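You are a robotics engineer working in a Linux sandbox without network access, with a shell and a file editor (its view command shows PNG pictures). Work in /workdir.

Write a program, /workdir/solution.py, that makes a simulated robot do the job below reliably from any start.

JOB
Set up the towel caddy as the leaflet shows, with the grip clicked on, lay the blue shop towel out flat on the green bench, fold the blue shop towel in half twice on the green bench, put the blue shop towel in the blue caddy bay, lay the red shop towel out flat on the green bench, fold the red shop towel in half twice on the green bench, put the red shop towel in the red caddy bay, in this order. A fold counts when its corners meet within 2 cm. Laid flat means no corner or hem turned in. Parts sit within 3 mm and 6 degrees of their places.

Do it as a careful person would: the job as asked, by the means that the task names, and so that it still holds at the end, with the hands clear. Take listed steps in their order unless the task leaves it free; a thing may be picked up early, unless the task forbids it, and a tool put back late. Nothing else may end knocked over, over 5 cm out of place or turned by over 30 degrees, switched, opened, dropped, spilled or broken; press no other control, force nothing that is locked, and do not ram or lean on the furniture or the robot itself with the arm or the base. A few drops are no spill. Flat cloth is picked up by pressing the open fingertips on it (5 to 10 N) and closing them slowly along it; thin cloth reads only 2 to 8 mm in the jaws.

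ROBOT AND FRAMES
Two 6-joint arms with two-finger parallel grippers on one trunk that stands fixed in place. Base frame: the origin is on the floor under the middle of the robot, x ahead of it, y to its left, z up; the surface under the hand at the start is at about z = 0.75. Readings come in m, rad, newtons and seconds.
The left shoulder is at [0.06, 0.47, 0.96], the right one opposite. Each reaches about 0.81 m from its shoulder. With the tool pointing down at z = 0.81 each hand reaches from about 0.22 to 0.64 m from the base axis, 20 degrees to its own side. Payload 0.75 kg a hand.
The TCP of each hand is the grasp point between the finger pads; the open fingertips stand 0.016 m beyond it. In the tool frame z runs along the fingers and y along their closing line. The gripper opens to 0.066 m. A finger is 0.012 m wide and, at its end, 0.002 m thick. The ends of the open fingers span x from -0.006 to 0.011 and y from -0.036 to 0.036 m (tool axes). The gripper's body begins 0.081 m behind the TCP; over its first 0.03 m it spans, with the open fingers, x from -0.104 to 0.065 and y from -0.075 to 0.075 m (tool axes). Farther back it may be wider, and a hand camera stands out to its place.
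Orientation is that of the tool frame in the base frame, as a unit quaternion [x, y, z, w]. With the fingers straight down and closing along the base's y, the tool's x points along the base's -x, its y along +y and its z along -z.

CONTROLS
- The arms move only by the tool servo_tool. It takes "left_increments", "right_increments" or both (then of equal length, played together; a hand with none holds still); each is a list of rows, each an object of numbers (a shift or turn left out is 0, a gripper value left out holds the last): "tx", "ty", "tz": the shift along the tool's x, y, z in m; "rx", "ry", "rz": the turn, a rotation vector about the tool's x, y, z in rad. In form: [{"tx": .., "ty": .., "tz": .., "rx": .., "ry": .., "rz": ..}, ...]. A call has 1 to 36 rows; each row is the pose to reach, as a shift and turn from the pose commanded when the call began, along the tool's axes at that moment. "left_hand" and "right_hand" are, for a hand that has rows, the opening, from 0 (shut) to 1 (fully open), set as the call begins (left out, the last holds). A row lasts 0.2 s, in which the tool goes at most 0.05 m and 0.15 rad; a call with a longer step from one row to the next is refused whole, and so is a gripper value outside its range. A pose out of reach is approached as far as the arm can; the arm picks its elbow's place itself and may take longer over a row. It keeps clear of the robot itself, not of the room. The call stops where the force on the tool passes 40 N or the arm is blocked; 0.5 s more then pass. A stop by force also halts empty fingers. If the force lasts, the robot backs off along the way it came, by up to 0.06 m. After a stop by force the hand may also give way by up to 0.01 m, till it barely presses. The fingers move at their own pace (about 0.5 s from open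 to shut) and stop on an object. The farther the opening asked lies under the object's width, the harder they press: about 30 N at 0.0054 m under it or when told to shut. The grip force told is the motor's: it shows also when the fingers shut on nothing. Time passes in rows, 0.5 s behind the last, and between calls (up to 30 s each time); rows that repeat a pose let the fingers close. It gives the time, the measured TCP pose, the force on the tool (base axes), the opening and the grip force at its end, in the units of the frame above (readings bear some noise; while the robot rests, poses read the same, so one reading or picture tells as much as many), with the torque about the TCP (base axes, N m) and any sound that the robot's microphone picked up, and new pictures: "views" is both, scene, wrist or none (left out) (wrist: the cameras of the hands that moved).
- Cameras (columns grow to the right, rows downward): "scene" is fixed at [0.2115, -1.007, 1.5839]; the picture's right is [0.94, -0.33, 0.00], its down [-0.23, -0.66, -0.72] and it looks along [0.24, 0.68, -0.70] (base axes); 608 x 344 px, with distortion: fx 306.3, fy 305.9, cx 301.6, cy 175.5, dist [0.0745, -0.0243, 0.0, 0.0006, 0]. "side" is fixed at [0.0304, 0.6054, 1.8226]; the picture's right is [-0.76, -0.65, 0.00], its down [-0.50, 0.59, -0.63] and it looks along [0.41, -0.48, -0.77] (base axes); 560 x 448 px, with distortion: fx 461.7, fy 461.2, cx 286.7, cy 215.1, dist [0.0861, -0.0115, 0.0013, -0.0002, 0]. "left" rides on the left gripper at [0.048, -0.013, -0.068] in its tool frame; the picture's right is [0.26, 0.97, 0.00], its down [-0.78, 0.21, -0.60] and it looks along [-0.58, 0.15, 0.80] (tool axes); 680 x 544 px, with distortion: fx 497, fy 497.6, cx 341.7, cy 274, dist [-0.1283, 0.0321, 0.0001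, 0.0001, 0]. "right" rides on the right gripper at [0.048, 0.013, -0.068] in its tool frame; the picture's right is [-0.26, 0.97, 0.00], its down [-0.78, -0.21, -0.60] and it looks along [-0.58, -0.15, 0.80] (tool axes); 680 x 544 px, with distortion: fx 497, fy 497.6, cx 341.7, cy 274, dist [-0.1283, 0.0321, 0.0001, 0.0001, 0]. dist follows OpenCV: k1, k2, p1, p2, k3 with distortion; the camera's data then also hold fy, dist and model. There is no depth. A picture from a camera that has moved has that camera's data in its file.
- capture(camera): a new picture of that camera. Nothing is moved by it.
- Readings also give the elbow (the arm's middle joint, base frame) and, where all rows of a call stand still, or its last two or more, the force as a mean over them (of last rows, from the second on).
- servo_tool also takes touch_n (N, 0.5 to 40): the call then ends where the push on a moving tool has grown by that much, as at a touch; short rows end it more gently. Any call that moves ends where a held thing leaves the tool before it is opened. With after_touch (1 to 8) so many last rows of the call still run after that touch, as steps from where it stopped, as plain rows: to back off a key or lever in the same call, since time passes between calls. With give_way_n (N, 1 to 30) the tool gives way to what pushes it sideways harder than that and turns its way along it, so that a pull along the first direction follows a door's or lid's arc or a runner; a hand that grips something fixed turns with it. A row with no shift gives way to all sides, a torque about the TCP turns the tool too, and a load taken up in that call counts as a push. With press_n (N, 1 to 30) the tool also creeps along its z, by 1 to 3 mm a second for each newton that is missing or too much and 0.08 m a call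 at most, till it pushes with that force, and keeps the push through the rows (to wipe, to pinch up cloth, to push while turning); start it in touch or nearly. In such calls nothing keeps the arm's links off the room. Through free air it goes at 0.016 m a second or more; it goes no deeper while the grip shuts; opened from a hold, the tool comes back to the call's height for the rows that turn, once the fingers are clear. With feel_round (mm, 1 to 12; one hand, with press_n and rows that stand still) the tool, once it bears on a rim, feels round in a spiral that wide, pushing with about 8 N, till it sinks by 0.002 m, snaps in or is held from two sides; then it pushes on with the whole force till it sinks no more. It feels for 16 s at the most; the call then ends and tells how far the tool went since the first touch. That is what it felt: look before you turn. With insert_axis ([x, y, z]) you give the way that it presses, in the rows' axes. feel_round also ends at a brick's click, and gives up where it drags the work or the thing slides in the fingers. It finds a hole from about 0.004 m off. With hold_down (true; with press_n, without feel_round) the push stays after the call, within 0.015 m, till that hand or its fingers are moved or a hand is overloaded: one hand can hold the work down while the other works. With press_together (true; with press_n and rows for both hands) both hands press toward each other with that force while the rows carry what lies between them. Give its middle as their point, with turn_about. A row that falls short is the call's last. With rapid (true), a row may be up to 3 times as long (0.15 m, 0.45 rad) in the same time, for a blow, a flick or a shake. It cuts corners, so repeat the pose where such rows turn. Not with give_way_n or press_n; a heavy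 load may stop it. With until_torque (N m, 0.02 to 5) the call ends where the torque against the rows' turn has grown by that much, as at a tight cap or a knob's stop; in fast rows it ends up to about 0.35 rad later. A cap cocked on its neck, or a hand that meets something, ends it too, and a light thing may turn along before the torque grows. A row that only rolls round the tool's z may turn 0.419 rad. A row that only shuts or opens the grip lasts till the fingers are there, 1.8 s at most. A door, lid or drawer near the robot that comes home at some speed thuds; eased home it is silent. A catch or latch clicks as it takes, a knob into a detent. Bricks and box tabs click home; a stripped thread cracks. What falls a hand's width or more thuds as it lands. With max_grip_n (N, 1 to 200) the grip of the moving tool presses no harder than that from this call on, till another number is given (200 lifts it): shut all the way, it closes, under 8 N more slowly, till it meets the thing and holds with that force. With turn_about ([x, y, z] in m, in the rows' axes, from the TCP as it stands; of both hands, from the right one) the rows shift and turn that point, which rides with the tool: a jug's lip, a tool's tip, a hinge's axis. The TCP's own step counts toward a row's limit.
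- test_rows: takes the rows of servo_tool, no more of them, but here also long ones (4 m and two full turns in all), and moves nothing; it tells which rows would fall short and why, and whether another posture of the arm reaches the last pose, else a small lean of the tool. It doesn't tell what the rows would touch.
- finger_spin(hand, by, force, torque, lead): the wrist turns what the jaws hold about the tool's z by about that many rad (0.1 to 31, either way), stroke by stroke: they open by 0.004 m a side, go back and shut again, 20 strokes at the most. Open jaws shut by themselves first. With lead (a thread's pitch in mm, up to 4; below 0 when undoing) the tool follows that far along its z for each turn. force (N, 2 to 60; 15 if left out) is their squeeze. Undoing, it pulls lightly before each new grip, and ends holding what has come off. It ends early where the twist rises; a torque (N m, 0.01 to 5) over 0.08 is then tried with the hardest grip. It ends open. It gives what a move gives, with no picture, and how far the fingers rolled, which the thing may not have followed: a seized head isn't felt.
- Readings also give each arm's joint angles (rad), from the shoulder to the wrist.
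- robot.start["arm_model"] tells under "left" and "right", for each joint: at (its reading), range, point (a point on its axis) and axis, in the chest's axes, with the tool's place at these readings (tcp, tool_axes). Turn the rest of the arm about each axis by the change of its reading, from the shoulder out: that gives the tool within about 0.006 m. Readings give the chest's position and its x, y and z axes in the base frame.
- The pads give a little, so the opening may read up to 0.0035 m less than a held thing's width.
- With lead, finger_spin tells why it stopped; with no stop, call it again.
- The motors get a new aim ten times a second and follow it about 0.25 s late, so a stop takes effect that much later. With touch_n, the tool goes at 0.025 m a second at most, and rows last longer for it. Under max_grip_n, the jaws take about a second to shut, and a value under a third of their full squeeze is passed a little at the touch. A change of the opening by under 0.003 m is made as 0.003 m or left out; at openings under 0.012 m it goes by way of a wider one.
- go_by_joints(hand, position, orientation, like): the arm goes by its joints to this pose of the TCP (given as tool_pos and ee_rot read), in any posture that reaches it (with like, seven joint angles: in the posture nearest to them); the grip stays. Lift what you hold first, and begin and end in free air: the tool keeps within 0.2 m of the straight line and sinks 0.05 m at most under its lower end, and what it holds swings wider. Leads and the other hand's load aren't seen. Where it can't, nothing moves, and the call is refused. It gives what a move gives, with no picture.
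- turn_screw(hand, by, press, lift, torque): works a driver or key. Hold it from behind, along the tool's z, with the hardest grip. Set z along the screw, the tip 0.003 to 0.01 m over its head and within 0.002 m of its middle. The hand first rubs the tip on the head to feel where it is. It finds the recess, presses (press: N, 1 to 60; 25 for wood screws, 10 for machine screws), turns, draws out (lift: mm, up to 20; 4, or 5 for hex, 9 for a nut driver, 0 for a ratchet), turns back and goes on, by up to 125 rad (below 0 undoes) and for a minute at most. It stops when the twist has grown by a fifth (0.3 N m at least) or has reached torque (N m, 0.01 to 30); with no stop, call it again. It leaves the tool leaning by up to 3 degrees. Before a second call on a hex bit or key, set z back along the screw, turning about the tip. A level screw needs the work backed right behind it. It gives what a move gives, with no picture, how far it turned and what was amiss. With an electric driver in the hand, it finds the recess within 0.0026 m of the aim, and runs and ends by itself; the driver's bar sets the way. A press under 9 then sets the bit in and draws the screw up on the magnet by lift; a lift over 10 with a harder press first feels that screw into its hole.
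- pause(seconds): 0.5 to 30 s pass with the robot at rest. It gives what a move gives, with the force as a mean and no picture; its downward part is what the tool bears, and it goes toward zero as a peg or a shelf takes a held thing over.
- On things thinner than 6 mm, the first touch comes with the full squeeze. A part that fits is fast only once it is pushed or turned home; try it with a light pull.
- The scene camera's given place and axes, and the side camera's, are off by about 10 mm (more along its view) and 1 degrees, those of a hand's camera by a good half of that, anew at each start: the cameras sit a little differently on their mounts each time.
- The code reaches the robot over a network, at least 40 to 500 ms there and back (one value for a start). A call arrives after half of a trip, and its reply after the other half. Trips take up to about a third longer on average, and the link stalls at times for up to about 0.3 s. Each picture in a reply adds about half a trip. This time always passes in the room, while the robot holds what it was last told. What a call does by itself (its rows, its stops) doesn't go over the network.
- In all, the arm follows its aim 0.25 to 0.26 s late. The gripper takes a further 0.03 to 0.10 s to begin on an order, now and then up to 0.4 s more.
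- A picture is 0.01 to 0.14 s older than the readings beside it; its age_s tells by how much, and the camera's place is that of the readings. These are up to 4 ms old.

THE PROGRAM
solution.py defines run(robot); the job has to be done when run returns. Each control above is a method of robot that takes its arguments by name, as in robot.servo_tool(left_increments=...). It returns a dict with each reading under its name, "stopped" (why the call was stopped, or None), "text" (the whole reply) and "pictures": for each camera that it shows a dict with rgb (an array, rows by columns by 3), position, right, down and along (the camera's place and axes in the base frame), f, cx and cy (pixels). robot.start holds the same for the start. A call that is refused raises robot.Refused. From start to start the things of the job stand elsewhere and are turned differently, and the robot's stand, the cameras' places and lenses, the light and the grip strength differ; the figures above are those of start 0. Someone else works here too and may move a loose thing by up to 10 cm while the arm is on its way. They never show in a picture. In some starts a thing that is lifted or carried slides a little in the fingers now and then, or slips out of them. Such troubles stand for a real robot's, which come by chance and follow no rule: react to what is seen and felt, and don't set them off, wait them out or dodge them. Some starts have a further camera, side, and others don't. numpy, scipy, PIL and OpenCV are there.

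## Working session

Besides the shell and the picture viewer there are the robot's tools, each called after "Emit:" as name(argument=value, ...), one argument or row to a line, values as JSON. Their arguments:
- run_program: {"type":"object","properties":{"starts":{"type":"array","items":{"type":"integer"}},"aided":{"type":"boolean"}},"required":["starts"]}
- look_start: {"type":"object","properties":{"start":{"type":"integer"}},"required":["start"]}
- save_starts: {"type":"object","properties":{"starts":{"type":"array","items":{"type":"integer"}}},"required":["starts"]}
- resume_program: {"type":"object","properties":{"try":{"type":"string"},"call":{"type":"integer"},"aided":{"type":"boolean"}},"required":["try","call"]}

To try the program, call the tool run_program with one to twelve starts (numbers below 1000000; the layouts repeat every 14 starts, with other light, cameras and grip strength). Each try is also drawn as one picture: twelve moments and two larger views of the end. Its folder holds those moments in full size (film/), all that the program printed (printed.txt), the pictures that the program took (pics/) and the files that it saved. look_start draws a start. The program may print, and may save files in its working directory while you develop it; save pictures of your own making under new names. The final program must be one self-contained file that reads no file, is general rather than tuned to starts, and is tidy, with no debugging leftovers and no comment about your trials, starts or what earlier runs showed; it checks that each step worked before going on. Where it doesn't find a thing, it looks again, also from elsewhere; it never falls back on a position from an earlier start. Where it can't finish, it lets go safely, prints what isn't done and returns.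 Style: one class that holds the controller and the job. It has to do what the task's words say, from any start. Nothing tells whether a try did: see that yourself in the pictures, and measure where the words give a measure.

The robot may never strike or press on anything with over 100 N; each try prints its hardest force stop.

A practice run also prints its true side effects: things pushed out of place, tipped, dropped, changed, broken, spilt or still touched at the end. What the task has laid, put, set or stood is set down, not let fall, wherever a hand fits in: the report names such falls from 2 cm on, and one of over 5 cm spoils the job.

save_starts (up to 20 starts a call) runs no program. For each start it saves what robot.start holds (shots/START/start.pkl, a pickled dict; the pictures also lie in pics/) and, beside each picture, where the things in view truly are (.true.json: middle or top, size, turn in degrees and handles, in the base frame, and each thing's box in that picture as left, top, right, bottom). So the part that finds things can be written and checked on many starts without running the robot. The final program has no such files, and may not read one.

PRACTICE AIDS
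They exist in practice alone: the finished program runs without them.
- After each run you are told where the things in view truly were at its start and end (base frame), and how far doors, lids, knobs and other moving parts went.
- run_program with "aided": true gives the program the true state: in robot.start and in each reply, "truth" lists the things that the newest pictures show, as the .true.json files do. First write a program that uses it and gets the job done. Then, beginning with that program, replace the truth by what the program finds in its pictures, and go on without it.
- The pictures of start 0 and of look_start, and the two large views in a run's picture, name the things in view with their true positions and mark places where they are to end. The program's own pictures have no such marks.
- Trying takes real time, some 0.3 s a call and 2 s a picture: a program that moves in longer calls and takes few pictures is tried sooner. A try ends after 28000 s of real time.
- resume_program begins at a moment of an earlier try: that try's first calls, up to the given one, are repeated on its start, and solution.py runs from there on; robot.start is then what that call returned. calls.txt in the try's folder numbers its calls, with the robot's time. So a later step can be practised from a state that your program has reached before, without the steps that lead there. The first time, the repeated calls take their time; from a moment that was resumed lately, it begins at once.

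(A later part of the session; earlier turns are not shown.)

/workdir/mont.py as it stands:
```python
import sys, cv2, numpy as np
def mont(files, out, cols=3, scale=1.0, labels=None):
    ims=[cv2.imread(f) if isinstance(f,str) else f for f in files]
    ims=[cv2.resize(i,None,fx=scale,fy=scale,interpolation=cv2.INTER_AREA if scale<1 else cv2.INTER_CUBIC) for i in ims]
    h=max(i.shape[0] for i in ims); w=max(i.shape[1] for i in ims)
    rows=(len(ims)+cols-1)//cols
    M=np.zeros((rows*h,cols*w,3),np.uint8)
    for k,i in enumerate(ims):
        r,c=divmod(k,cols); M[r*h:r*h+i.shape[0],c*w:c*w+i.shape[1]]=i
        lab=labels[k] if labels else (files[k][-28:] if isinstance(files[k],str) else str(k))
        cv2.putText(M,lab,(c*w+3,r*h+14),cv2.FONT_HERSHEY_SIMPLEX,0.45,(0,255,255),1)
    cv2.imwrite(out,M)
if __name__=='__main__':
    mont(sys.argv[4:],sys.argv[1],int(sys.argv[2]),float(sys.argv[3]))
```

```bash
cd /workdir && cat an6.py; python3 an6.py 069; python3 an6.py 068; cat an8.py; python3 an8.py 062
```

```text
# follow each corner through fold 2
import sys,glob,re,numpy as np
f=lambda a:str(np.round(a).astype(int).tolist()).replace(' ','')
def arr(l,tag): return np.array(eval('[['+l.split(tag)[1].split('[[',1)[1].lstrip('[').split(']]')[0]+']]'),float)
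for d in sorted(glob.glob(f'runs/{sys.argv[1]}*')):
    L=open(d+'/log.txt').read().split('\n')
    for i,l in enumerate(L):
        if 'TRUE plumb' in l and [x for x in L[:i] if 'STATE' in x][-1].endswith(' 1'):
            S=[arr(x,'TRUE') for x in L[:i] if 'SEEN' in x]; Pn=arr([x for x in L[:i] if 'TRUE pinched' in x][-1],'pinched'); P=arr(l,'plumb')
            E=arr([x for x in L[i:] if 'SEEN' in x][0],'TRUE'); A=S[-1]; B=S[-2] if len(S)>1 else A
            o=np.argsort(-A[:,0]); far=sorted(o[:2],key=lambda k:-A[k,2]); near=sorted(o[2:],key=lambda k:-A[k,2]); BO,LI=far; TO,UI=near
            sp=[x for x in L[:i] if 'spans' in x][-2:]; mx=np.mean([eval(x[x.rindex('['):])[0] for x in sp]); g=[x for x in L[:i] if 'pinched' in x and 'TRUE' not in x][-1]
            ax=B[BO]-B[TO]; ax/=np.linalg.norm(ax)
            print(d[14:],'z',f(A[[BO,LI,UI,TO],2]),'strip x-mid',f(A[[BO,LI,UI,TO],0]-mx),'drawn in',f((Pn-A)[[BO,LI,UI,TO],0]),'plumb z',f(P[[BO,LI,UI,TO],2]),'end',f(E[BO,0]-E[[LI,UI,TO],0]),f(E[[LI,UI,TO],1]-E[BO,1]),f(E[[BO,LI,UI,TO],2]),'MAX',round(max(np.linalg.norm(a-b) for a in E for b in E)),'w',f([x[1]*1e4 for x in eval(g.split('pinched')[1])]))
149 z [10,1,1,7] strip x-mid [135,137,-138,-139] drawn in [-32,-32,31,31] plumb z [37,30,28,32] end [7,5,7] [3,6,7] [1,2,3,10] MAX 13 w [36,47]
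150 z [3,1,1,6] strip x-mid [141,142,-133,-135] drawn in [-26,-22,28,29] plumb z [28,14,30,30] end [19,-2,4] [15,-4,-3] [1,2,1,6] MAX 28 w [36,48]
151 z [3,1,1,2] strip x-mid [140,139,-137,-136] drawn in [-27,-27,26,33] plumb z [31,30,13,31] end [1,28,10] [-3,-18,-32] [1,2,1,1] MAX 34 w [38,77]
152 z [1,1,1,7] strip x-mid [142,137,-134,-137] drawn in [-38,-38,28,27] plumb z [32,32,29,30] end [-3,0,13] [-2,1,6] [3,3,5,10] MAX 19 w [34,37]
153 z [1,1,1,6] strip x-mid [142,141,-134,-134] drawn in [-32,-29,33,32] plumb z [32,31,32,32] end [6,11,14] [1,-10,-11] [1,2,1,8] MAX 19 w [31,70]
154 z [1,1,1,6] strip x-mid [144,140,-133,-135] drawn in [-26,-26,30,28] plumb z [31,31,31,32] end [-9,-4,1] [-2,-8,-6] [2,1,2,8] MAX 13 w [63,88]
155 z [2,1,1,7] strip x-mid [134,133,-141,-142] drawn in [-31,-30,31,31] plumb z [30,27,30,33] end [4,22,23] [1,-6,-6] [1,2,1,6] MAX 24 w [39,50]
156 z [9,1,1,7] strip x-mid [140,142,-132,-134] drawn in [-25,-22,26,27] plumb z [32,17,30,32] end [16,5,6] [10,5,4] [3,2,3,11] MAX 19 w [31,68]
157 z [11,1,1,6] strip x-mid [141,144,-127,-128] drawn in [-30,-30,34,34] plumb z [35,31,29,32] end [11,9,14] [0,5,6] [1,1,3,8] MAX 17 w [86,40]
158 z [4,1,1,9] strip x-mid [144,135,-140,-130] drawn in [-22,-26,31,35] plumb z [30,29,32,49] end [0,10,-5] [-37,-54,-56] [1,1,1,9] MAX 57 w [77,31]
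159 z [3,1,1,6] strip x-mid [143,145,-130,-133] drawn in [-35,-36,33,38] plumb z [38,38,30,30] end [4,14,21] [-2,6,9] [2,4,1,6] MAX 23 w [77,43]
160 z [3,1,1,8] strip x-mid [136,136,-138,-138] drawn in [-25,-24,32,32] plumb z [31,27,32,34] end [9,6,7] [4,2,2] [2,3,4,12] MAX 12 w [36,78]
137 z [3,1,1,6] strip x-mid [139,140,-137,-137] drawn in [-31,-30,28,28] plumb z [30,15,29,31] end [24,5,6] [23,3,2] [2,2,2,9] MAX 33 w [38,44]
138 z [3,1,1,8] strip x-mid [139,138,-137,-137] drawn in [-24,-24,32,32] plumb z [29,27,28,34] end [4,6,5] [-1,-2,-1] [1,2,4,11] MAX 11 w [48,44]
139 z [10,1,1,2] strip x-mid [140,139,-137,-135] drawn in [-24,-23,34,38] plumb z [32,27,23,42] end [10,16,3] [2,15,-2] [1,2,3,2] MAX 22 w [32,45]
140 z [3,1,1,3] strip x-mid [140,139,-136,-136] drawn in [-18,-17,29,28] plumb z [25,29,30,33] end [3,-10,8] [-4,-8,0] [1,3,4,4] MAX 20 w [51,54]
141 z [9,1,1,6] strip x-mid [132,134,-139,-143] drawn in [-29,-30,31,32] plumb z [37,31,32,36] end [12,13,10] [1,-6,-8] [1,1,2,8] MAX 15 w [68,44]
142 z [13,1,1,8] strip x-mid [139,144,-129,-134] drawn in [-25,-20,32,32] plumb z [33,14,38,37] end [20,-2,4] [13,-4,-3] [3,3,3,12] MAX 28 w [40,40]
143 z [3,1,1,6] strip x-mid [137,137,-139,-138] drawn in [-26,-16,21,30] plumb z [28,13,13,32] end [18,17,2] [11,5,-5] [3,1,2,10] MAX 24 w [41,40]
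144 z [10,1,1,7] strip x-mid [138,140,-137,-137] drawn in [-26,-25,32,33] plumb z [32,28,31,38] end [8,10,10] [0,-5,-6] [1,2,3,10] MAX 15 w [65,62]
145 z [9,1,1,6] strip x-mid [142,140,-133,-133] drawn in [-28,-26,31,31] plumb z [33,25,26,39] end [7,9,-4] [2,12,-6] [2,4,4,8] MAX 23 w [32,42]
146 z [3,1,1,6] strip x-mid [135,136,-140,-141] drawn in [-20,-20,30,30] plumb z [20,12,30,35] end [13,-2,-7] [10,-10,-20] [2,8,1,9] MAX 36 w [32,99]
147 z [2,1,1,7] strip x-mid [136,136,-138,-140] drawn in [-21,-20,29,29] plumb z [28,15,30,30] end [16,4,6] [14,-6,-7] [1,2,1,9] MAX 24 w [62,85]
148 z [4,1,1,7] strip x-mid [144,142,-130,-129] drawn in [-27,-27,36,31] plumb z [31,27,34,36] end [7,-3,-3] [3,-2,-10] [1,3,4,11] MAX 18 w [42,42]
# follow the corners through the stow: protrusion toward the open end (e) and sideways (n), relative to BO
import sys,glob,re,numpy as np
f=lambda a:str(np.round(a).astype(int).tolist()).replace(' ','')
def arr(l,tag): return np.array(eval('[['+l.split(tag)[1].split('[[',1)[1].lstrip('[').split(']]')[0]+']]'),float)
for d in sorted(glob.glob(f'runs/{sys.argv[1]}*')):
    L=open(d+'/log.txt').read().split('\n')
    for i,l in enumerate(L):
        if 'TRUE scooped' in l:
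            j=[k for k in range(i) if 'TRUE hanging' in L[k]][-1]
            A=arr([x for x in L[:j] if 'SEEN' in x][-1],'TRUE'); S=[arr(x,'TRUE') for x in L[j:i] if 'SEEN' in x]; H=arr(L[j],'hanging')
            way=np.sign(S[0][:,0].mean()-.395e3)*-1
            o=np.argsort(-way*A[:,0]); BO,LI=sorted(o[:2],key=lambda k:-A[k,2]); TO,UI=sorted(o[2:],key=lambda k:-A[k,2]); K=[LI,UI,TO]
            def rel(C,e): e=np.array(e,float); n=np.cross([0,0,1],e); return f((C[K]-C[BO])@e)+f((C[K]-C[BO])@n)+'z'+f(C[[BO]+K,2])+' %d'%max(np.linalg.norm(a-b) for a in C for b in C)
            out=[d[14:],'fold',rel(S[0],[-way,0,0]),'staged',rel(S[-1],[0,1,0]),'scoop',rel(arr(l,'scooped'),[0,1,0])]
            for tag in ('on rim','in bay'):
                x=[x for x in L[i:i+8] if 'TRUE '+tag in x]
                if x: out+=[tag,rel(arr(x[0],tag),[0,1,0])]
            x=[x for x in L[i:i+14] if 'SEEN' in x and 'TRUE [[' in x]
            if x and arr(x[0],'TRUE')[:,1].mean()<-200: out+=['end',rel(arr(x[0],'TRUE'),[0,1,0])]
            print(*out)
100 fold [0,7,21][2,-7,-10]z[10,1,1,2] 24 staged [1,-5,-19][-1,7,11]z[10,1,1,3] 23 scoop [0,-8,-25][0,8,9]z[10,1,2,4] 27 on rim [-6,-16,-23][0,7,-3]z[4,1,2,6] 23 in bay [-2,-11,-2][1,9,-6]z[17,8,7,8] 17 end [-2,-11,-2][1,9,-7]z[17,8,7,8] 18
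100 fold [4,-3,12][-1,-4,-6]z[14,4,1,1] 18 staged [-2,5,-9][2,4,8]z[15,4,1,1] 18 scoop [1,9,-5][1,4,8]z[16,3,1,1] 17 on rim [-4,7,-8][1,4,8]z[10,4,1,1] 15 in bay [0,13,8][1,4,5]z[22,10,8,7] 19 end [0,13,8][1,4,5]z[22,10,8,7] 19
89 fold [-14,2,6][18,-2,-2]z[10,1,6,4] 28 staged [13,-2,-6][-18,3,2]z[10,1,5,3] 27 scoop [13,-2,-7][-19,3,3]z[9,1,5,3] 29 on rim [16,-5,-13][-17,3,2]z[2,1,2,1] 34 in bay [14,-9,13][-15,8,-3]z[17,10,14,14] 32 end [13,-10,10][-15,8,-3]z[16,9,13,13] 32
89 fold [-13,-12,-10][8,5,6]z[14,4,2,1] 18 staged [11,11,9][-8,-5,-6]z[12,4,2,1] 15 scoop [16,15,14][-6,-4,-4]z[13,4,2,1] 19 on rim [18,17,15][-7,-5,-6]z[11,4,2,1] 20 in bay [18,20,20][-5,-2,-5]z[17,10,8,7] 22 end [17,19,18][-10,-8,-10]z[15,10,8,7] 22
90 fold [2,1,6][-1,-6,-5]z[7,4,3,1] 9 staged [-2,-2,-7][2,6,6]z[7,5,3,2] 10 scoop [-2,-2,-7][3,8,7]z[7,6,5,3] 10 on rim [-4,-5,-1][1,5,5]z[3,5,3,2] 7 in bay [-1,-3,26][3,9,2]z[14,11,10,13] 29 end [-1,-3,26][3,9,1]z[14,11,11,13] 30
91 fold [5,24,28][-2,-4,-6]z[1,1,2,1] 28 staged [-4,-23,-27][3,7,10]z[2,1,2,1] 28 scoop [-3,-21,-24][4,10,13]z[2,1,2,1] 27 on rim [-14,-25,-29][4,3,6]z[1,1,1,1] 29 in bay [-5,-15,-15][5,5,3]z[11,7,8,7] 16 end [-6,-19,-19][5,5,4]z[9,7,8,7] 19
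91 fold [1,-13,11][2,14,-3]z[15,1,1,2] 29 staged [0,15,-10][-1,-13,3]z[15,1,1,2] 29 scoop [-1,14,-11][-1,-13,3]z[14,1,1,2] 29 on rim [-4,16,-9][-2,-13,0]z[8,1,1,1] 28 in bay [-2,20,6][-1,-14,-5]z[19,7,9,7] 26 end [-1,19,6][-2,-15,-7]z[19,7,9,7] 26
92 fold [6,7,14][3,2,-1]z[9,3,2,1] 16 staged [-7,-7,-14][-4,-2,1]z[10,3,1,1] 16 scoop [-5,-5,-12][-3,-1,2]z[11,3,2,1] 15 on rim [-7,-7,-14][-6,-4,-3]z[3,3,1,2] 14 in bay [-2,-2,-1][-5,-3,-3]z[17,10,9,7] 10 end [-3,-2,-2][-5,-3,-3]z[16,10,9,7] 9
92 fold [-2,-26,2][5,21,-1]z[16,1,1,1] 36 staged [3,28,-2][-5,-19,1]z[16,1,1,1] 37 scoop [2,28,-3][-5,-19,3]z[16,2,1,2] 38 on rim [-1,24,-3][-14,-32,-7]z[8,1,1,1] 40 in bay [5,30,18][-14,-34,-17]z[22,9,7,8] 47 end [4,26,15][-12,-32,-15]z[22,10,7,9] 43
94 fold [7,1,12][-2,-1,-4]z[11,4,3,1] 16 staged [-5,0,-10][4,1,7]z[11,4,3,1] 15 scoop [-1,5,-5][5,2,8]z[15,5,5,3] 15 on rim [-5,8,0][2,-2,4]z[7,6,3,3] 13 in bay [-2,13,16][4,0,0]z[19,13,14,14] 18 end [-3,11,15][3,0,0]z[18,13,14,13] 18
94 fold [3,-14,2][-1,12,0]z[8,3,1,1] 21 staged [-3,12,-2][1,-13,1]z[8,3,1,1] 20 scoop [-3,14,-1][3,-12,2]z[8,3,1,1] 22 on rim [-4,12,-2][2,-12,2]z[4,3,1,1] 21 in bay [-4,10,10][5,-5,-3]z[15,9,9,7] 17 end [-4,10,10][4,-6,-3]z[15,9,9,7] 17
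95 fold [-15,-15,-7][7,9,7]z[8,5,3,2] 18 staged [15,14,6][-5,-8,-6]z[9,5,3,2] 17 scoop [16,15,7][-3,-5,-3]z[16,6,4,3] 19 on rim [13,13,5][-1,-3,-2]z[6,3,1,2] 14 in bay [17,18,16][-1,-2,-2]z[22,14,12,10] 20 end [14,15,13][-4,-5,-5]z[15,13,11,9] 16
96 fold [1,16,15][1,-3,-1]z[9,1,2,1] 17 staged [-1,-14,-13][0,3,1]z[9,1,2,1] 15 scoop [-2,-15,-16][1,3,1]z[9,1,3,1] 17 on rim [2,-10,-10][-2,2,0]z[6,1,3,1] 12 in bay [9,8,7][-1,-1,-2]z[19,11,9,7] 14 end [8,7,6][-2,-2,-3]z[18,10,9,7] 12
96 fold [1,-15,10][1,13,-4]z[11,2,1,2] 30 staged [0,18,-9][-1,-10,2]z[11,2,1,2] 29 scoop [0,18,-9][-2,-11,1]z[11,2,1,2] 29 on rim [-5,13,-4][-1,-10,-6]z[9,2,1,1] 20 in bay [-2,14,23][0,-9,-19]z[16,7,10,10] 31 end [-2,13,22][-1,-10,-20]z[16,7,10,10] 30
97 fold [5,8,25][-3,-7,-10]z[6,1,1,3] 27 staged [-5,-7,-23][4,8,11]z[5,1,1,3] 25 scoop [-4,-7,-25][2,6,8]z[5,1,1,2] 26 on rim [14,14,-2][2,6,7]z[7,3,1,3] 16 in bay [17,20,10][-14,-14,-15]z[13,11,9,7] 24 end [6,9,-1][-9,-9,-10]z[15,10,9,7] 14
97 fold [1,6,10][1,-9,-9]z[7,3,2,1] 14 staged [4,0,-4][-6,4,4]z[7,3,2,1] 12 scoop [7,2,-2][-4,5,5]z[8,2,2,1] 12 on rim [10,4,0][-7,2,2]z[4,2,2,1] 13 in bay [12,12,11][-8,-3,-3]z[11,10,9,7] 14 end [12,12,11][-9,-4,-4]z[11,10,9,7] 15
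98 fold [8,11,24][-5,-12,-13]z[8,2,2,2] 27 staged [-8,-12,-26][3,9,9]z[8,2,2,2] 28 scoop [-7,-12,-27][4,10,9]z[9,1,2,2] 29 on rim [-2,-6,-21][1,7,4]z[4,2,2,4] 21 in bay [1,4,-1][2,8,5]z[18,11,9,8] 12 end [1,4,-1][2,8,5]z[18,11,10,8] 12
98 fold [7,6,21][-3,-6,-9]z[14,3,1,2] 25 staged [-5,-5,-20][2,5,6]z[14,3,1,2] 24 scoop [-5,-5,-21][1,4,5]z[12,3,1,1] 24 on rim [-6,-6,-23][1,4,5]z[10,2,1,1] 25 in bay [1,-1,-3][1,5,4]z[23,10,8,7] 16 end [1,-1,-3][2,6,5]z[23,10,8,7] 17
99 fold [4,4,8][-3,-6,-5]z[11,4,2,1] 13 staged [-4,-4,-8][2,6,4]z[11,4,2,1] 13 scoop [-3,-3,-7][4,7,6]z[12,4,2,1] 14 on rim [-7,-7,-11][1,5,3]z[5,3,1,1] 12 in bay [-2,-3,-4][2,5,3]z[18,10,8,7] 12 end [-2,-3,-4][1,4,2]z[17,10,8,7] 10
```

```bash
cd /workdir && cat src/p2_motion.py; cat src/p1_init.py; ls runs/069_start152 runs/069_start152/pics | head -80; cat runs/069_start152/log.txt | tail -32 | cut -c1-260
```

```text
    # ------------------------------------------------------------------ kinematics

    def make_arm(self, hand):
        start = self.robot.start
        model = start["arm_model"][hand]
        chest, axes = np.array(start["chest position"]), np.array(start["chest axes"]).T
        limits = np.array(model["range"])[JOINTS]
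        tool = Rotation.from_matrix(axes @ np.array(model["tool_axes"]).T).as_matrix()
        return SimpleNamespace(
            home=np.array(model["at"])[JOINTS], low=limits[:, 0], high=limits[:, 1],
            points=chest + np.array(model["point"])[JOINTS] @ axes.T,
            axes=unit(np.array(model["axis"])[JOINTS] @ axes.T),
            tool=(chest + axes @ np.array(model["tcp"]), tool),
            offset=np.zeros(6), base=(np.zeros(3), np.eye(3)), way=np.zeros(6), opening=1.0, lost=True)

    def forward(self, hand, q):
        """The tool's pose and Jacobian at these joint angles."""
        arm = self.arms[hand]
        (shift, rotation), axes, points = arm.base, [], []
        for axis, point, angle in zip(arm.axes, arm.points, q - arm.home):
            axes.append(rotation @ axis)
            points.append(rotation @ point + shift)
            rotation = rotation @ turn(axis * angle)
            shift = points[-1] - rotation @ point
        pose = compose((shift, rotation), arm.tool)
        axes = np.array(axes)
        return pose, np.vstack([np.cross(axes, pose[0] - np.array(points)).T, axes.T])

    def inverse(self, hand, pose, seed):
        """Joint angles near the seed for this pose, and how far they miss it."""
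        q = np.array(seed, float)
        for _ in range(40):
            now, jacobian = self.forward(hand, q)
            miss = gap(now, pose)
            if np.abs(miss).max() < 1e-5:
                break
            step = np.linalg.solve(jacobian.T @ jacobian + 1e-5 * np.eye(6), jacobian.T @ miss)
            q += step * min(1.0, 0.4 / np.abs(step).max())
        return q, np.abs(miss).max()

    def posture(self, hand, pose, margin=0.06):
        """Elbow-up joint angles for this pose, or None where it is not comfortably in reach."""
        arm = self.arms[hand]
        side = np.sign(arm.axes[0][2])
        wrist = pose[0] - 0.2 * pose[1][:, 2] - arm.points[1]
        if np.linalg.norm(wrist) > 0.6 - margin / 8:
            return None
        azimuth = bearing(wrist)
        roll = wrap(azimuth - bearing(turn([0, 0, -np.pi / 2]) @ pose[1][:, 1]))
        q, miss = self.inverse(hand, pose, [side * azimuth, 0.3, 1.6, 0.0, 1.3, side * roll])
        inside = (q > arm.low + margin).all() and (q < arm.high - margin).all()
        return q if miss < 1e-4 and inside and q[4] > 0.25 else None

    def read_pose(self, hand):
        rotation = Rotation.from_quat(self.state[hand + "_ee_rot"]).as_matrix()
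        return compose(self.arms[hand].base, (np.array(self.state[hand + "_tool_pos"]), rotation))

    def joints(self, hand):
        """The true joint angles: the motors' readings plus their calibrated offsets."""
        seed = np.array(self.state[hand + "_joint angles"])[JOINTS]
        return self.inverse(hand, self.read_pose(hand), seed)[0] + self.arms[hand].offset

    def pose(self, hand):
        return self.forward(hand, self.joints(hand))[0]

    def width(self, hand):
        return self.state[hand + "_gripper_width"]

    # ---------------------------------------------------------------------- motion

    @staticmethod
    def lag(q, way):
        """How far each joint rests from its command after moving that way (sag and friction)."""
        upper, fore, tool = np.sin([q[1] + 0.197, q[1] + q[2], q[1] + q[2] + q[4]])
        rising = [-2.8, -13.8 + 8.9 * upper + 13.5 * fore + 4.9 * tool, -1.0, -2.3, -4.6, -2.9]
        falling = [2.8, 9.5 + 26.4 * upper + 19.2 * fore + 5.1 * tool, 14.5, 2.3, 3.0, 2.9]
        return (np.array(rising) * (1 + way) + np.array(falling) * (1 - way)) / 2000

    def commands(self, hand, path, forces):
        """Poses to command so that the soft arm follows the path and pushes with the forces."""
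        arm = self.arms[hand]
        q = anchor = self.joints(hand)
        way, poses = arm.way.copy(), []
        for pose, force in zip(path, forces):
            q, miss = self.inverse(hand, pose, q)
            if miss > 1e-3 or (q < arm.low).any() or (q > arm.high).any():
                raise JobError(f"the {hand} hand cannot reach {np.round(pose[0], 2)}")
            moved = np.abs(q - anchor) > 0.0008
            way[moved], anchor = np.sign(q - anchor)[moved], np.where(moved, q, anchor)
            bend = self.forward(hand, q)[1][:3].T @ force / STIFFNESS
            poses.append(self.forward(hand, q - arm.offset - self.lag(q, way) + bend)[0])
        return poses, way

    def servo(self, commands, grip=None, **options):
        """Plays commanded poses, as many for each hand. Returns why it stopped early, if it did."""
        queue = [{hand: self.arms[hand].command for hand in commands}]
        for poses in zip(*commands.values()):
            last, row = queue[-1], dict(zip(commands, poses))
            steps = [gap(last[hand], row[hand]) for hand in commands]
            parts = int(max(max(np.linalg.norm(s[:3]) / ROW_SHIFT, np.linalg.norm(s[3:]) / ROW_TURN)
                            for s in steps) / (2.9 if options.get("rapid") else 1)) + 1
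            queue += [{hand: blend(last[hand], row[hand], k / parts) for hand in commands}
                      for k in range(1, parts + 1)]
        for first in range(1, len(queue), MAX_ROWS):
            rows, call = queue[first:first + MAX_ROWS], dict(options)
            for hand in commands:
                arm = self.arms[hand]
                shifts = [compose(invert(arm.command), row[hand]) for row in rows]
                call[hand + "_increments"] = [
                    dict(zip(("tx", "ty", "tz", "rx", "ry", "rz"), map(float, (*p, *turn_of(r)))))
                    for p, r in shifts]
                if grip and hand in grip:
                    call[hand + "_hand"] = arm.opening = float(np.clip(grip[hand], 0, 1))
            self.state = self.robot.servo_tool(**call)
            for hand in commands:
                self.arms[hand].command = rows[-1][hand]
            stopped = self.state["stopped"] or next(
                (news for news in ("out of reach", "commanded pose") if news in self.state["text"]), None)
            if stopped:
                for hand in commands:
                    self.arms[hand].lost = True
                return stopped
        return None

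    def jump(self, hand, pose, q=None):
        """Goes by the joints through free air; this also makes the commanded pose known again."""
        arm = self.arms[hand]
        q = self.posture(hand, pose, 0.02) if q is None else q
        if q is None:
            raise JobError(f"the {hand} hand cannot reach {np.round(pose[0], 2)}")
        way = q - self.joints(hand)
        way = np.sign(way) * (np.abs(way) > 0.003)
        motors = q - arm.offset - self.lag(q, way)
        command = self.forward(hand, motors)[0]
        position, rotation = compose(invert(arm.base), command)
        self.state = self.robot.go_by_joints(
            hand=hand, position=position.tolist(), orientation=Rotation.from_matrix(rotation).as_quat().tolist(),
            like=np.insert(motors, 2, 0.0).tolist())
        arm.command, arm.goal, arm.way, arm.lost = command, pose, way, False

    def try_jump(self, hand, pose):
        """Jumps to the pose if there is a way, and tells whether there was."""
        try:
            self.jump(hand, pose)
        except (JobError, self.robot.Refused):
            return False
        return True

    def follow(self, paths, grip=None, forces=None, **options):
        """Follows one pose a row with each hand. Returns why it stopped early, if it did."""
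        commands = {}
        for hand, path in paths.items():
            arm = self.arms[hand]
            if arm.lost:
                self.jump(hand, self.pose(hand), self.joints(hand))
            push = (forces or {}).get(hand, np.zeros(3))
            commands[hand], arm.way = self.commands(hand, path, np.broadcast_to(push, (len(path), 3)))
            arm.goal = path[-1]
        return self.servo(commands, grip, **options)

    def move(self, routes, speed=0.2, rest=0, **options):
        """Eases each hand through its waypoints (poses, or points at the same orientation)."""
        legs = {}
        for hand, route in routes.items():
            legs[hand] = [self.pose(hand)]
            facing = self.arms[hand].goal[1]
            for stop in route if isinstance(route, list) else [route]:
                facing = stop[1] if isinstance(stop, tuple) else facing
                legs[hand].append(stop if isinstance(stop, tuple) else (np.array(stop, float), facing))
        times = np.max([[max(np.linalg.norm(step[:3]) / speed, np.linalg.norm(step[3:]) / 0.62, 0.01)
                         for step in map(gap, leg[:-1], leg[1:])] for leg in legs.values()], axis=0)
        marks = np.r_[0, np.cumsum(times)]
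        count = int(np.ceil(marks[-1] / ROW_TIME)) + 1
        pace = np.minimum(1, np.minimum(np.arange(count) + 0.6, np.arange(count, 0, -1) - 0.4))
        places = np.interp(np.cumsum(pace) / pace.sum() * marks[-1], marks, np.arange(len(marks)))
        paths = {hand: [blend(leg[k], leg[k + 1], place - k)
                        for place in places for k in [min(int(place), len(leg) - 2)]] + [leg[-1]] * rest
                 for hand, leg in legs.items()}
        return self.follow(paths, **options)

    def hold(self, hands, rows=1, **options):
        """Keeps the commanded poses for some rows, as while the fingers move."""
        return self.servo({hand: [self.arms[hand].command] * rows for hand in hands}, **options)


def project(view, camera, points):
    """Pixels of points, for the view's lens at this camera pose."""
    local = (np.reshape(points, (-1, 3)) - camera[0]) @ camera[1]
    x, y = local[:, :2].T / np.maximum(local[:, 2], 1e-3)
    r2 = np.minimum(x * x + y * y, 2.0)
    k1, k2, p1, p2 = view.dist[:4]
    radial = 1 + k1 * r2 + k2 * r2 * r2
    bent = np.c_[x * radial + 2 * p1 * x * y + p2 * (r2 + 2 * x * x),
                 y * radial + p1 * (r2 + 2 * y * y) + 2 * p2 * x * y]
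    return bent * view.lens.diagonal()[:2] + view.lens[:2, 2]


def rays(view, pixels):
    """World directions of pixels."""
    flat = cv2.undistortPoints(np.reshape(pixels, (-1, 1, 2)).astype(float), view.lens, view.dist)[:, 0]
    return np.c_[flat, np.ones(len(flat))] @ view.camera[1].T


def on_level(view, pixels, height):
    """Where pixels lie if they are at this height over the bench."""
    way = rays(view, pixels)
    return view.camera[0] + way * ((BENCH_Z + height - view.camera[0][2]) / way[:, 2:])


def sample(image, pixels):
    """The values of an image or a mask at pixels (a two-dimensional array of them), zero outside."""
    pixels = pixels.astype(np.float32)
    values = cv2.remap(image, pixels[..., 0], pixels[..., 1], cv2.INTER_LINEAR, borderValue=0)
    return values / np.float32(255 if image.ndim == 2 else 1)


def grid(low, high, step, height=0.0):
    """Points over the bench: rows run along x, columns along y."""
    x, y = np.meshgrid(np.arange(low[0], high[0], step), np.arange(low[1], high[1], step), indexing="ij")
    return np.dstack([x, y, np.full_like(x, BENCH_Z + height)])


def pixels_of(view, points):
    """The pixels of a grid of world points; those behind the camera lie far outside."""
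    pixels = project(view, view.camera, points).reshape(*points.shape[:-1], 2)
    local = (points - view.camera[0]) @ view.camera[1]
    pixels[np.linalg.norm(local[..., :2], axis=-1) > 1.3 * local[..., 2]] = -100
    return pixels


def largest_contour(mask):
    contours = cv2.findContours(mask, cv2.RETR_EXTERNAL, cv2.CHAIN_APPROX_NONE)[0]
    return max(contours, key=cv2.contourArea, default=np.zeros((1, 1, 2), np.int32))


def chroma(rgb, blur=0.8):
    """Log red/green, log blue/green and brightness."""
    image = cv2.GaussianBlur(rgb.astype(np.float32), (0, 0), blur) + 2
    return np.log(image[..., 0] / image[..., 1]), np.log(image[..., 2] / image[..., 1]), image.max(2)


def edge(start, end, outward, inside, outside, spacing=0.004):
    """A straight edge of a model, between two kinds of colour."""
    start, end = np.array(start, float), np.array(end, float)
    length = np.linalg.norm(end - start)
    along = np.linspace(0.0015, length - 0.0015, max(3, int(length / spacing)))
    return SimpleNamespace(points=start + along[:, None] * unit(end - start), tangent=unit(end - start),
                           outward=np.array(outward, float), inside=inside, outside=outside)


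class TowelJob:
    """The controller of both arms and the job they do."""

    def __init__(self, robot):
        self.robot = robot
        self.state = robot.start
        self.arms = {hand: self.make_arm(hand) for hand in HANDS}
        for hand, arm in self.arms.items():
            picture = robot.start["pictures"][hand]
            arm.command = arm.goal = self.read_pose(hand)
            arm.mount = arm.read_mount = compose(invert(arm.goal), self.read_camera(picture))
            arm.gains = self.white_balance(picture["rgb"])
        self.caddy = self.held = None
        self.laid = heading(0.0)         # toward the edge by which the towel was last laid down
        self.chance = np.random.default_rng(0)

runs/069_start152:
blue_189.pkl
blue_216.pkl
blue_234.pkl
blue_282.pkl
blue_45.pkl
blue_99.pkl
calls.txt
film
film.png
log.txt
o_045.png
o_063.png
o_099.png
o_121.png
o_143.png
o_167.png
o_189.png
o_216.png
o_234.png
o_282.png
pics
printed.txt
solution.py
views
w_blue_hanging_r.png
w_blue_ma_r.png
w_blue_pinched_r.png
w_blue_plumb_r.png
w_blue_seed_r.png

runs/069_start152/pics:
000_left.json
000_left.png
000_right.json
000_right.png
000_scene.json
000_scene.png
000_side.json
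000_side.png
003_right.json
003_right.png
006_right.json
006_right.png
008_right.json
008_right.png
011_right.json
011_right.png
013_right.json
013_right.png
016_right.json
016_right.png
018_right.json
018_right.png
021_right.json
021_right.png
023_right.json
023_right.png
027_left.json
027_left.png
030_left.json
030_left.png
032_left.json
032_left.png
035_left.json
035_left.png
037_left.json
037_left.png
040_left.json
040_left.png
044_left.json
044_left.png
046_left.json
046_left.png
049_left.json
049_left.png
051_left.json
051_left.png
054_left.json
054_left.png
[201 332s] TRUE plumb [[422, 118, 26], [402, -155, 23], [431, -159, 25], [425, 118, 29]] 0.1 0.914 maxd 277
[204 336s] TRUE hanging [[504, 119, 25], [500, -151, 22], [521, -159, 29], [508, 118, 28]] 0.13 0.909 maxd 279
[205 340s] widths [0.002, 0.0027]
[216 358s] SEEN blue area 0.509 sides [146, 277, 137, 277] curl [5, 8, 0, -1] bend [3, 3, 1, 2] TRUE [[[366, 129, 1], [389, -148, 1], [389, -151, 7], [375, 125, 1]], 0.5, 0.777, 'maxd', 281]
[216 358s] STATE blue 1
[216 358s] saved blue_216 call 216 05:13:26
[219 363s] unmoved 6349 0.0 0 0
[222 366s] MISS None {'left': [-1.0, 3.0, -6.0]}
[224 369s] slide left 13 -93.5 0.0 -0.0
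[234 389s] SEEN blue area 0.495 sides [277, 137, 276, 139] curl [7, 2, -1, 5] bend [5, 1, 2, 1] TRUE [[[541, -72, 1], [265, -93, 1], [262, -92, 7], [536, -81, 1]], 0.5, 0.777, 'maxd', 280]
[234 389s] STATE blue 1
[234 389s] saved blue_234 call 234 05:13:59
[234 389s] spans 139.6 137.7 31.0 [396.5, 33.4, 750.0]
[234 389s] spans 137.2 139.1 30.5 [400.8, -65.6, 750.0]
[238 396s] unmoved 4464 0.0 909 0.0
[239 396s] unmoved 4559 0.0 1134 0.0
[244 403s] ROCK [[[3.9, 2.5], [5.0, 38.5], [4.8, -33.2], [5.4, 41.4]], [[5.8, 0.8], [7.0, 39.1], [6.6, -26.2], [6.9, 41.9]]] c [-5.9, -4.5]
[244 403s] RECIPE [[32, 19], [53, 0]]
[248 409s] pressed [[4.1, 0.104], [5.6, 3.5]]
[249] TEXT ['stopped in row 1 (right hand): the held thing left the tool; the commanded pose is now the measured one']
[249 410s] closed [[4.1, 0.0944], [6.3, 8.2]]
[251 410s] TRUE seeded [[534, -74, 1], [277, -96, 1], [273, -95, 6], [531, -80, 1]] 0.48 0.766 maxd 262
[258 420s] pressed [[3.6, -3.6], [5.7, 1.9]]
[260 424s] closed [[3.8, -0.592], [5.5, 4.8]]
[260 424s] pinched [[[2.0, 1.4, 1.4], 0.0034, 0.5], [[0.409, 3.1, 2.9], 0.0037, 0.55]]
[261 424s] TRUE pinched [[503, -88, 1], [293, -90, 1], [289, -88, 6], [498, -92, 1]] 0.39 0.779 maxd 214
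[265 428s] TRUE plumb [[408, -91, 32], [402, -86, 29], [378, -89, 30], [412, -88, 32]] 0.07 0.916 maxd 34
[269 432s] TRUE hanging [[275, -87, 27], [275, -85, 35], [249, -88, 38], [280, -85, 26]] 0.09 0.907 maxd 33
[271 436s] widths [0.0034, 0.0037]
[282 452s] SEEN blue area 0.252 sides [142, 142, 135, 137] curl [4, 3, 8, 1] bend [1, 1, 4, 1] TRUE [[[427, -96, 3], [427, -95, 5], [414, -90, 10], [430, -98, 3]], 0.26, 0.773, 'maxd', 19]
[282 452s] STATE blue 2
[282 452s] saved blue_282 call 282 05:16:01
```

```bash
cd /workdir && python3 an6.py 067 | cut -c1-200; grep -h "RECIPE" runs/066*/log.txt | cut -c1-60; python3 an6.py 066 | cut -c1-200; grep -h TRIAL runs/066*/log.txt | cut -c1-120 | sort -k4,4; grep -h "TUNE" runs/067*/log.txt | cut -c1-60
```

```text
125 z [12,1,1,5] strip x-mid [139,141,-133,-134] drawn in [-13,-13,16,16] plumb z [27,22,23,30] end [15,15,8] [2,1,-3] [1,1,3,9] MAX 15 w [55,39]
126 z [3,1,1,7] strip x-mid [141,140,-137,-135] drawn in [-14,-14,15,15] plumb z [33,35,13,35] end [6,45,17] [-5,29,4] [4,7,1,9] MAX 54 w [22,29]
127 z [4,1,1,6] strip x-mid [136,136,-141,-140] drawn in [-15,-14,17,17] plumb z [26,24,24,30] end [30,34,2] [36,45,-8] [3,2,1,6] MAX 62 w [40,40]
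128 z [2,1,1,6] strip x-mid [141,145,-131,-134] drawn in [-11,-1,7,15] plumb z [23,1,1,22] end [6,19,8] [61,135,11] [7,1,1,6] MAX 136 w [31,34]
131 z [3,1,1,6] strip x-mid [145,144,-132,-131] drawn in [-17,-16,20,19] plumb z [29,1,1,32] end [41,64,11] [73,114,1] [2,1,1,4] MAX 131 w [26,23]
132 z [3,1,1,6] strip x-mid [135,136,-138,-141] drawn in [-15,-12,11,15] plumb z [26,1,1,29] end [7,39,1] [70,193,4] [6,1,1,9] MAX 197 w [23,23]
133 z [10,1,1,6] strip x-mid [140,141,-131,-132] drawn in [-11,-10,16,16] plumb z [37,25,25,25] end [9,50,7] [107,125,-6] [2,1,1,5] MAX 138 w [36,43]
134 z [12,1,1,8] strip x-mid [140,145,-131,-134] drawn in [-11,-5,28,35] plumb z [26,11,41,34] end [20,-7,7] [10,-4,1] [1,1,3,11] MAX 30 w [29,35]
135 z [10,1,1,5] strip x-mid [130,132,-134,-134] drawn in [-9,-7,13,13] plumb z [30,1,1,29] end [52,51,9] [91,143,-3] [1,1,1,2] MAX 152 w [36,28]
136 z [3,1,1,6] strip x-mid [139,140,-135,-136] drawn in [-13,-14,16,16] plumb z [29,23,25,31] end [17,15,11] [11,10,4] [6,1,3,9] MAX 21 w [49,39]
[284 456s] RECIPE part
[282 429s] RECIPE two
[288 492s] RECIPE soft
[340 538s] RECIPE narrow
[284 437s] RECIPE fast
[285 450s] RECIPE part
[278 450s] RECIPE two
[287 454s] RECIPE part
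[328 600s] RECIPE two
[342 552s] RECIPE soft
[287 467s] RECIPE narrow
[283 427s] RECIPE fast
113 z [12,1,1,9] strip x-mid [124,124,-149,-132] drawn in [-26,-29,34,31] plumb z [31,24,23,45] end [6,10,-15] [5,11,-14] [4,5,4,12] MAX 36 w [48,84]
114 z [3,1,1,8] strip x-mid [137,140,-126,-126] drawn in [-24,-21,33,39] plumb z [34,16,28,42] end [20,5,1] [14,3,-7] [5,2,5,11] MAX 30 w [36,41]
115 z [5,1,1,2] strip x-mid [128,128,-129,-131] drawn in [-19,-19,33,40] plumb z [32,29,39,61] end [5,-5,-16] [0,-17,-23] [1,4,1,2] MAX 31 w [90,48]
116 z [3,1,1,4] strip x-mid [141,135,-107,-127] drawn in [-12,-11,13,21] plumb z [23,13,12,24] end [10,15,3] [7,20,9] [4,2,4,13] MAX 25 w [31,70]
117 z [9,1,1,8] strip x-mid [131,131,-131,-129] drawn in [-16,-15,30,30] plumb z [34,27,27,32] end [9,8,7] [-1,11,7] [1,2,4,11] MAX 14 w [38,43]
118 z [23,4,1,8] strip x-mid [133,127,-120,-123] drawn in [-22,-15,35,36] plumb z [35,34,49,66] end [3,-9,-21] [-1,-7,-14] [2,10,3,11] MAX 27 w [51,42]
119 z [3,1,1,6] strip x-mid [132,129,-101,-95] drawn in [-27,-22,30,40] plumb z [44,15,43,58] end [38,7,9] [15,0,-4] [2,1,3,8] MAX 41 w [48,42]
120 z [2,1,1,1] strip x-mid [128,110,-126,-106] drawn in [-38,-29,28,28] plumb z [46,47,24,71] end [-4,21,-12] [-1,29,-6] [7,8,1,5] MAX 48 w [36,51]
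121 z [13,1,1,5] strip x-mid [87,87,-92,-122] drawn in [-31,-33,27,31] plumb z [68,67,16,66] end [16,76,27] [-15,21,-28] [1,7,1,6] MAX 79 w [75,63]
122 z [3,1,1,2] strip x-mid [137,137,-132,-132] drawn in [-25,-24,30,30] plumb z [34,29,30,35] end [5,6,0] [1,8,-1] [3,5,5,6] MAX 11 w [36,60]
123 z [3,1,1,6] strip x-mid [98,68,-108,-110] drawn in [-16,-17,14,15] plumb z [50,55,1,45] end [5,44,12] [-1,52,-7] [3,6,1,11] MAX 68 w [68,79]
124 z [1,1,1,11] strip x-mid [120,80,-92,-116] drawn in [-11,0,17,24] plumb z [15,4,48,46] end [16,-35,-24] [14,19,-3] [10,1,4,18] MAX 51 w [34,53]
[244 394s] TRIAL fast 5 used [23,24,16,16] w [32,43] pitch [0.5, 0.55]
[266 429s] TRIAL fast -5 used [-12,-12,26,25] w [35,38] pitch [0.45, 0.75]
[270 409s] TRIAL fast -5 used [12,8,21,26] w [43,38] pitch [0.55, 0.55]
[297 474s] TRIAL fast 5 used [25,22,15,15] w [35,39] pitch [0.55, 0.55]
[316 577s] TRIAL fast -5 used [12,11,28,28] w [36,96] pitch [0.55, 0.55]
[245 419s] TRIAL narrow 5 used [16,12,1,1] w [35,37] pitch [0.55, 0.55]
[272 436s] TRIAL narrow -5 used [0,-2,0,13] w [45,63] pitch [0.55, 0.55]
[273 431s] TRIAL narrow -5 used [3,-18,19,19] w [51,72] pitch [0.6, 0.6]
[275 435s] TRIAL narrow -5 used [-19,-19,8,5] w [66,78] pitch [0.55, 0.55]
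[297 486s] TRIAL narrow 5 used [11,11,-1,-1] w [72,80] pitch [0.55, 0.55]
[247 375s] TRIAL part 5 used [28,27,18,18] w [36,48] pitch [0.55, 0.55]
[248 383s] TRIAL part 5 used [25,25,13,13] w [50,62] pitch [0.55, 0.55]
[276 471s] TRIAL part -5 used [12,12,28,23] w [50,46] pitch [0.55, 0.55]
[330 532s] TRIAL part -5 used [16,15,23,24] w [56,64] pitch [0.55, 0.55]
[242 392s] TRIAL soft 5 used [23,21,13,14] w [32,38] pitch [0.55, 0.55]
[246 372s] TRIAL soft 5 used [28,26,21,21] w [50,48] pitch [0.55, 0.55]
[271 408s] TRIAL soft -5 used [-18,10,25,25] w [36,73] pitch [0.55, 0.55]
[272 418s] TRIAL soft -5 used [16,15,20,25] w [34,59] pitch [0.55, 0.55]
[292 537s] TRIAL soft 5 used [24,27,14,15] w [36,45] pitch [0.55, 0.55]
[248 398s] TRIAL two 5 used [21,21,13,13] w [36,45] pitch [0.55, 0.6]
[249 393s] TRIAL two 5 used [21,20,27,29] w [36,64] pitch [0.55, 0.55]
[251 397s] TRIAL two 5 used [27,32,19,24] w [39,72] pitch [0.55, 0.55]
[275 446s] TRIAL two -5 used [14,12,24,24] w [47,50] pitch [0.55, 0.55]
[328 519s] TRIAL two -5 used [13,2,23,23] w [55,39] pitch [0.5, 0.55]
[0 0s] TUNE {'bites': [0.04, 0.036], 'insets': [0.02, 0.02],
[0 0s] TUNE {'bites': [0.04, 0.028], 'insets': [0.02, 0.02],
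[0 0s] TUNE {'bites': [0.04, 0.032], 'insets': [0.02, 0.02],
[0 0s] TUNE {'bites': [0.04, 0.036], 'insets': [0.02, 0.02],
[0 0s] TUNE {'bites': [0.04, 0.028], 'insets': [0.02, 0.02],
[0 0s] TUNE {'bites': [0.04, 0.032], 'insets': [0.02, 0.02],
[0 0s] TUNE {'bites': [0.04, 0.036], 'insets': [0.02, 0.02],
[0 0s] TUNE {'bites': [0.04, 0.028], 'insets': [0.02, 0.02],
[0 0s] TUNE {'bites': [0.04, 0.032], 'insets': [0.02, 0.02],
[0 0s] TUNE {'bites': [0.04, 0.036], 'insets': [0.02, 0.02],
[0 0s] TUNE {'bites': [0.04, 0.028], 'insets': [0.02, 0.02],
[0 0s] TUNE {'bites': [0.04, 0.032], 'insets': [0.02, 0.02],
```

```bash
cd /workdir && cat wm.py; python3 wm.py 069 150,151,152,153 seed,ma,pinched,plumb,hanging; python3 -c "
from PIL import Image; print(Image.open('v/a.png').size)"
```

```text
# wm.py RUN starts tags [crop]
import sys,glob,cv2,numpy as np
from mont import mont
run,starts,tags=sys.argv[1],sys.argv[2].split(','),sys.argv[3].split(','); F=[];L=[]
x0,x1,y0,y1=map(int,sys.argv[4].split(',')) if len(sys.argv)>4 else (0,680,0,544)
for k in starts:
    for t in tags:
        f=glob.glob(f'runs/{run}_start{k}/w_*_{t}_r.png'); im=cv2.imread(f[0]) if f else np.zeros((544,680,3),np.uint8)
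        im=im[y0:y1,x0:x1].astype(float); g=im.max(2); im=np.clip(255*(im/np.percentile(g,97))**.9,0,255).astype(np.uint8)
        F.append(im); L.append(k+' '+t)
cols=int(sys.argv[5]) if len(sys.argv)>5 else len(tags)
mont(F,'v/a.png',cols,min(1.5,1560/cols/(x1-x0)),L)
(1560, 1000)
```

View /workdir/v/a.png

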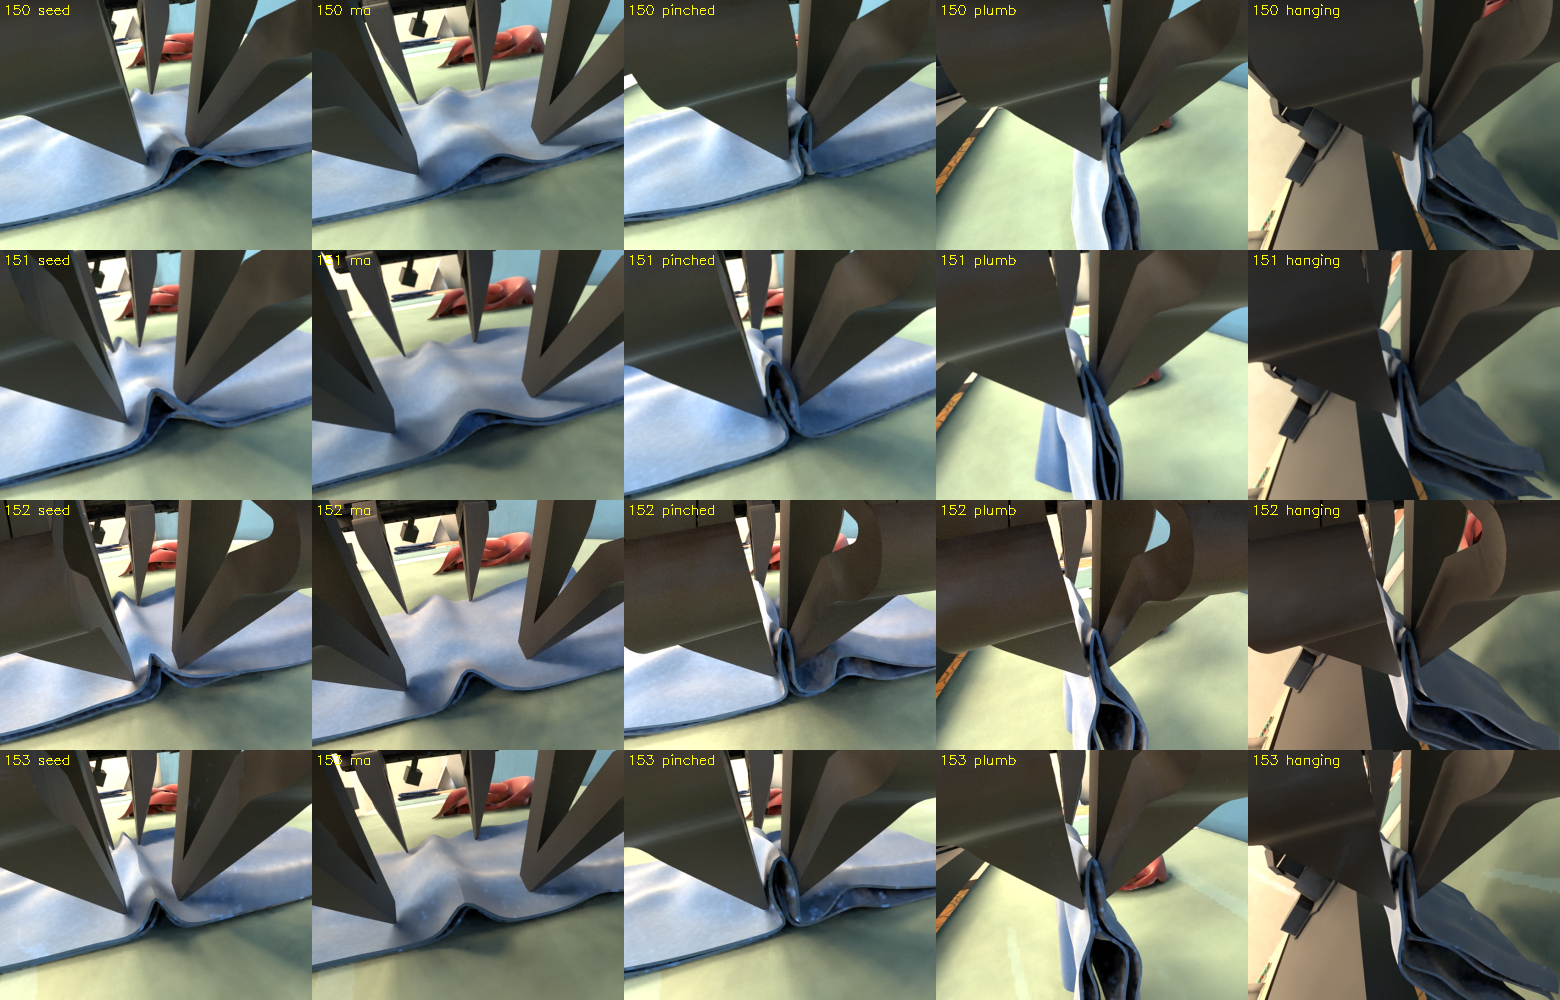

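```bash
cd /workdir && python3 wm.py 067 125,126,127,128,131,132,133,134,135,136 pinched 250,540,220,470 5 && cp v/a.png v/b.png; ls runs/068_start139/*.png | grep w_; grep -h RECIPE runs/068*/log.txt | cut -c1-40 | tr '\n' ' '; python3 wm.py 068 137,140,143,146,139,142,145,148 ma,pinched 200,600,200,480 4
```

```text
runs/068_start139/w_blue_hanging_r.png
runs/068_start139/w_blue_ma_r.png
runs/068_start139/w_blue_pinched_r.png
runs/068_start139/w_blue_plumb_r.png
[227 382s] RECIPE c [234 370s] RECIPE a [230 358s] RECIPE b [231 431s] RECIPE c [229 360s] RECIPE a [231 362s] RECIPE b [233 432s] RECIPE c [228 353s] RECIPE a [228 342s] RECIPE b [234 369s] RECIPE c [286 519s] RECIPE a [234 352s] RECIPE b 
```

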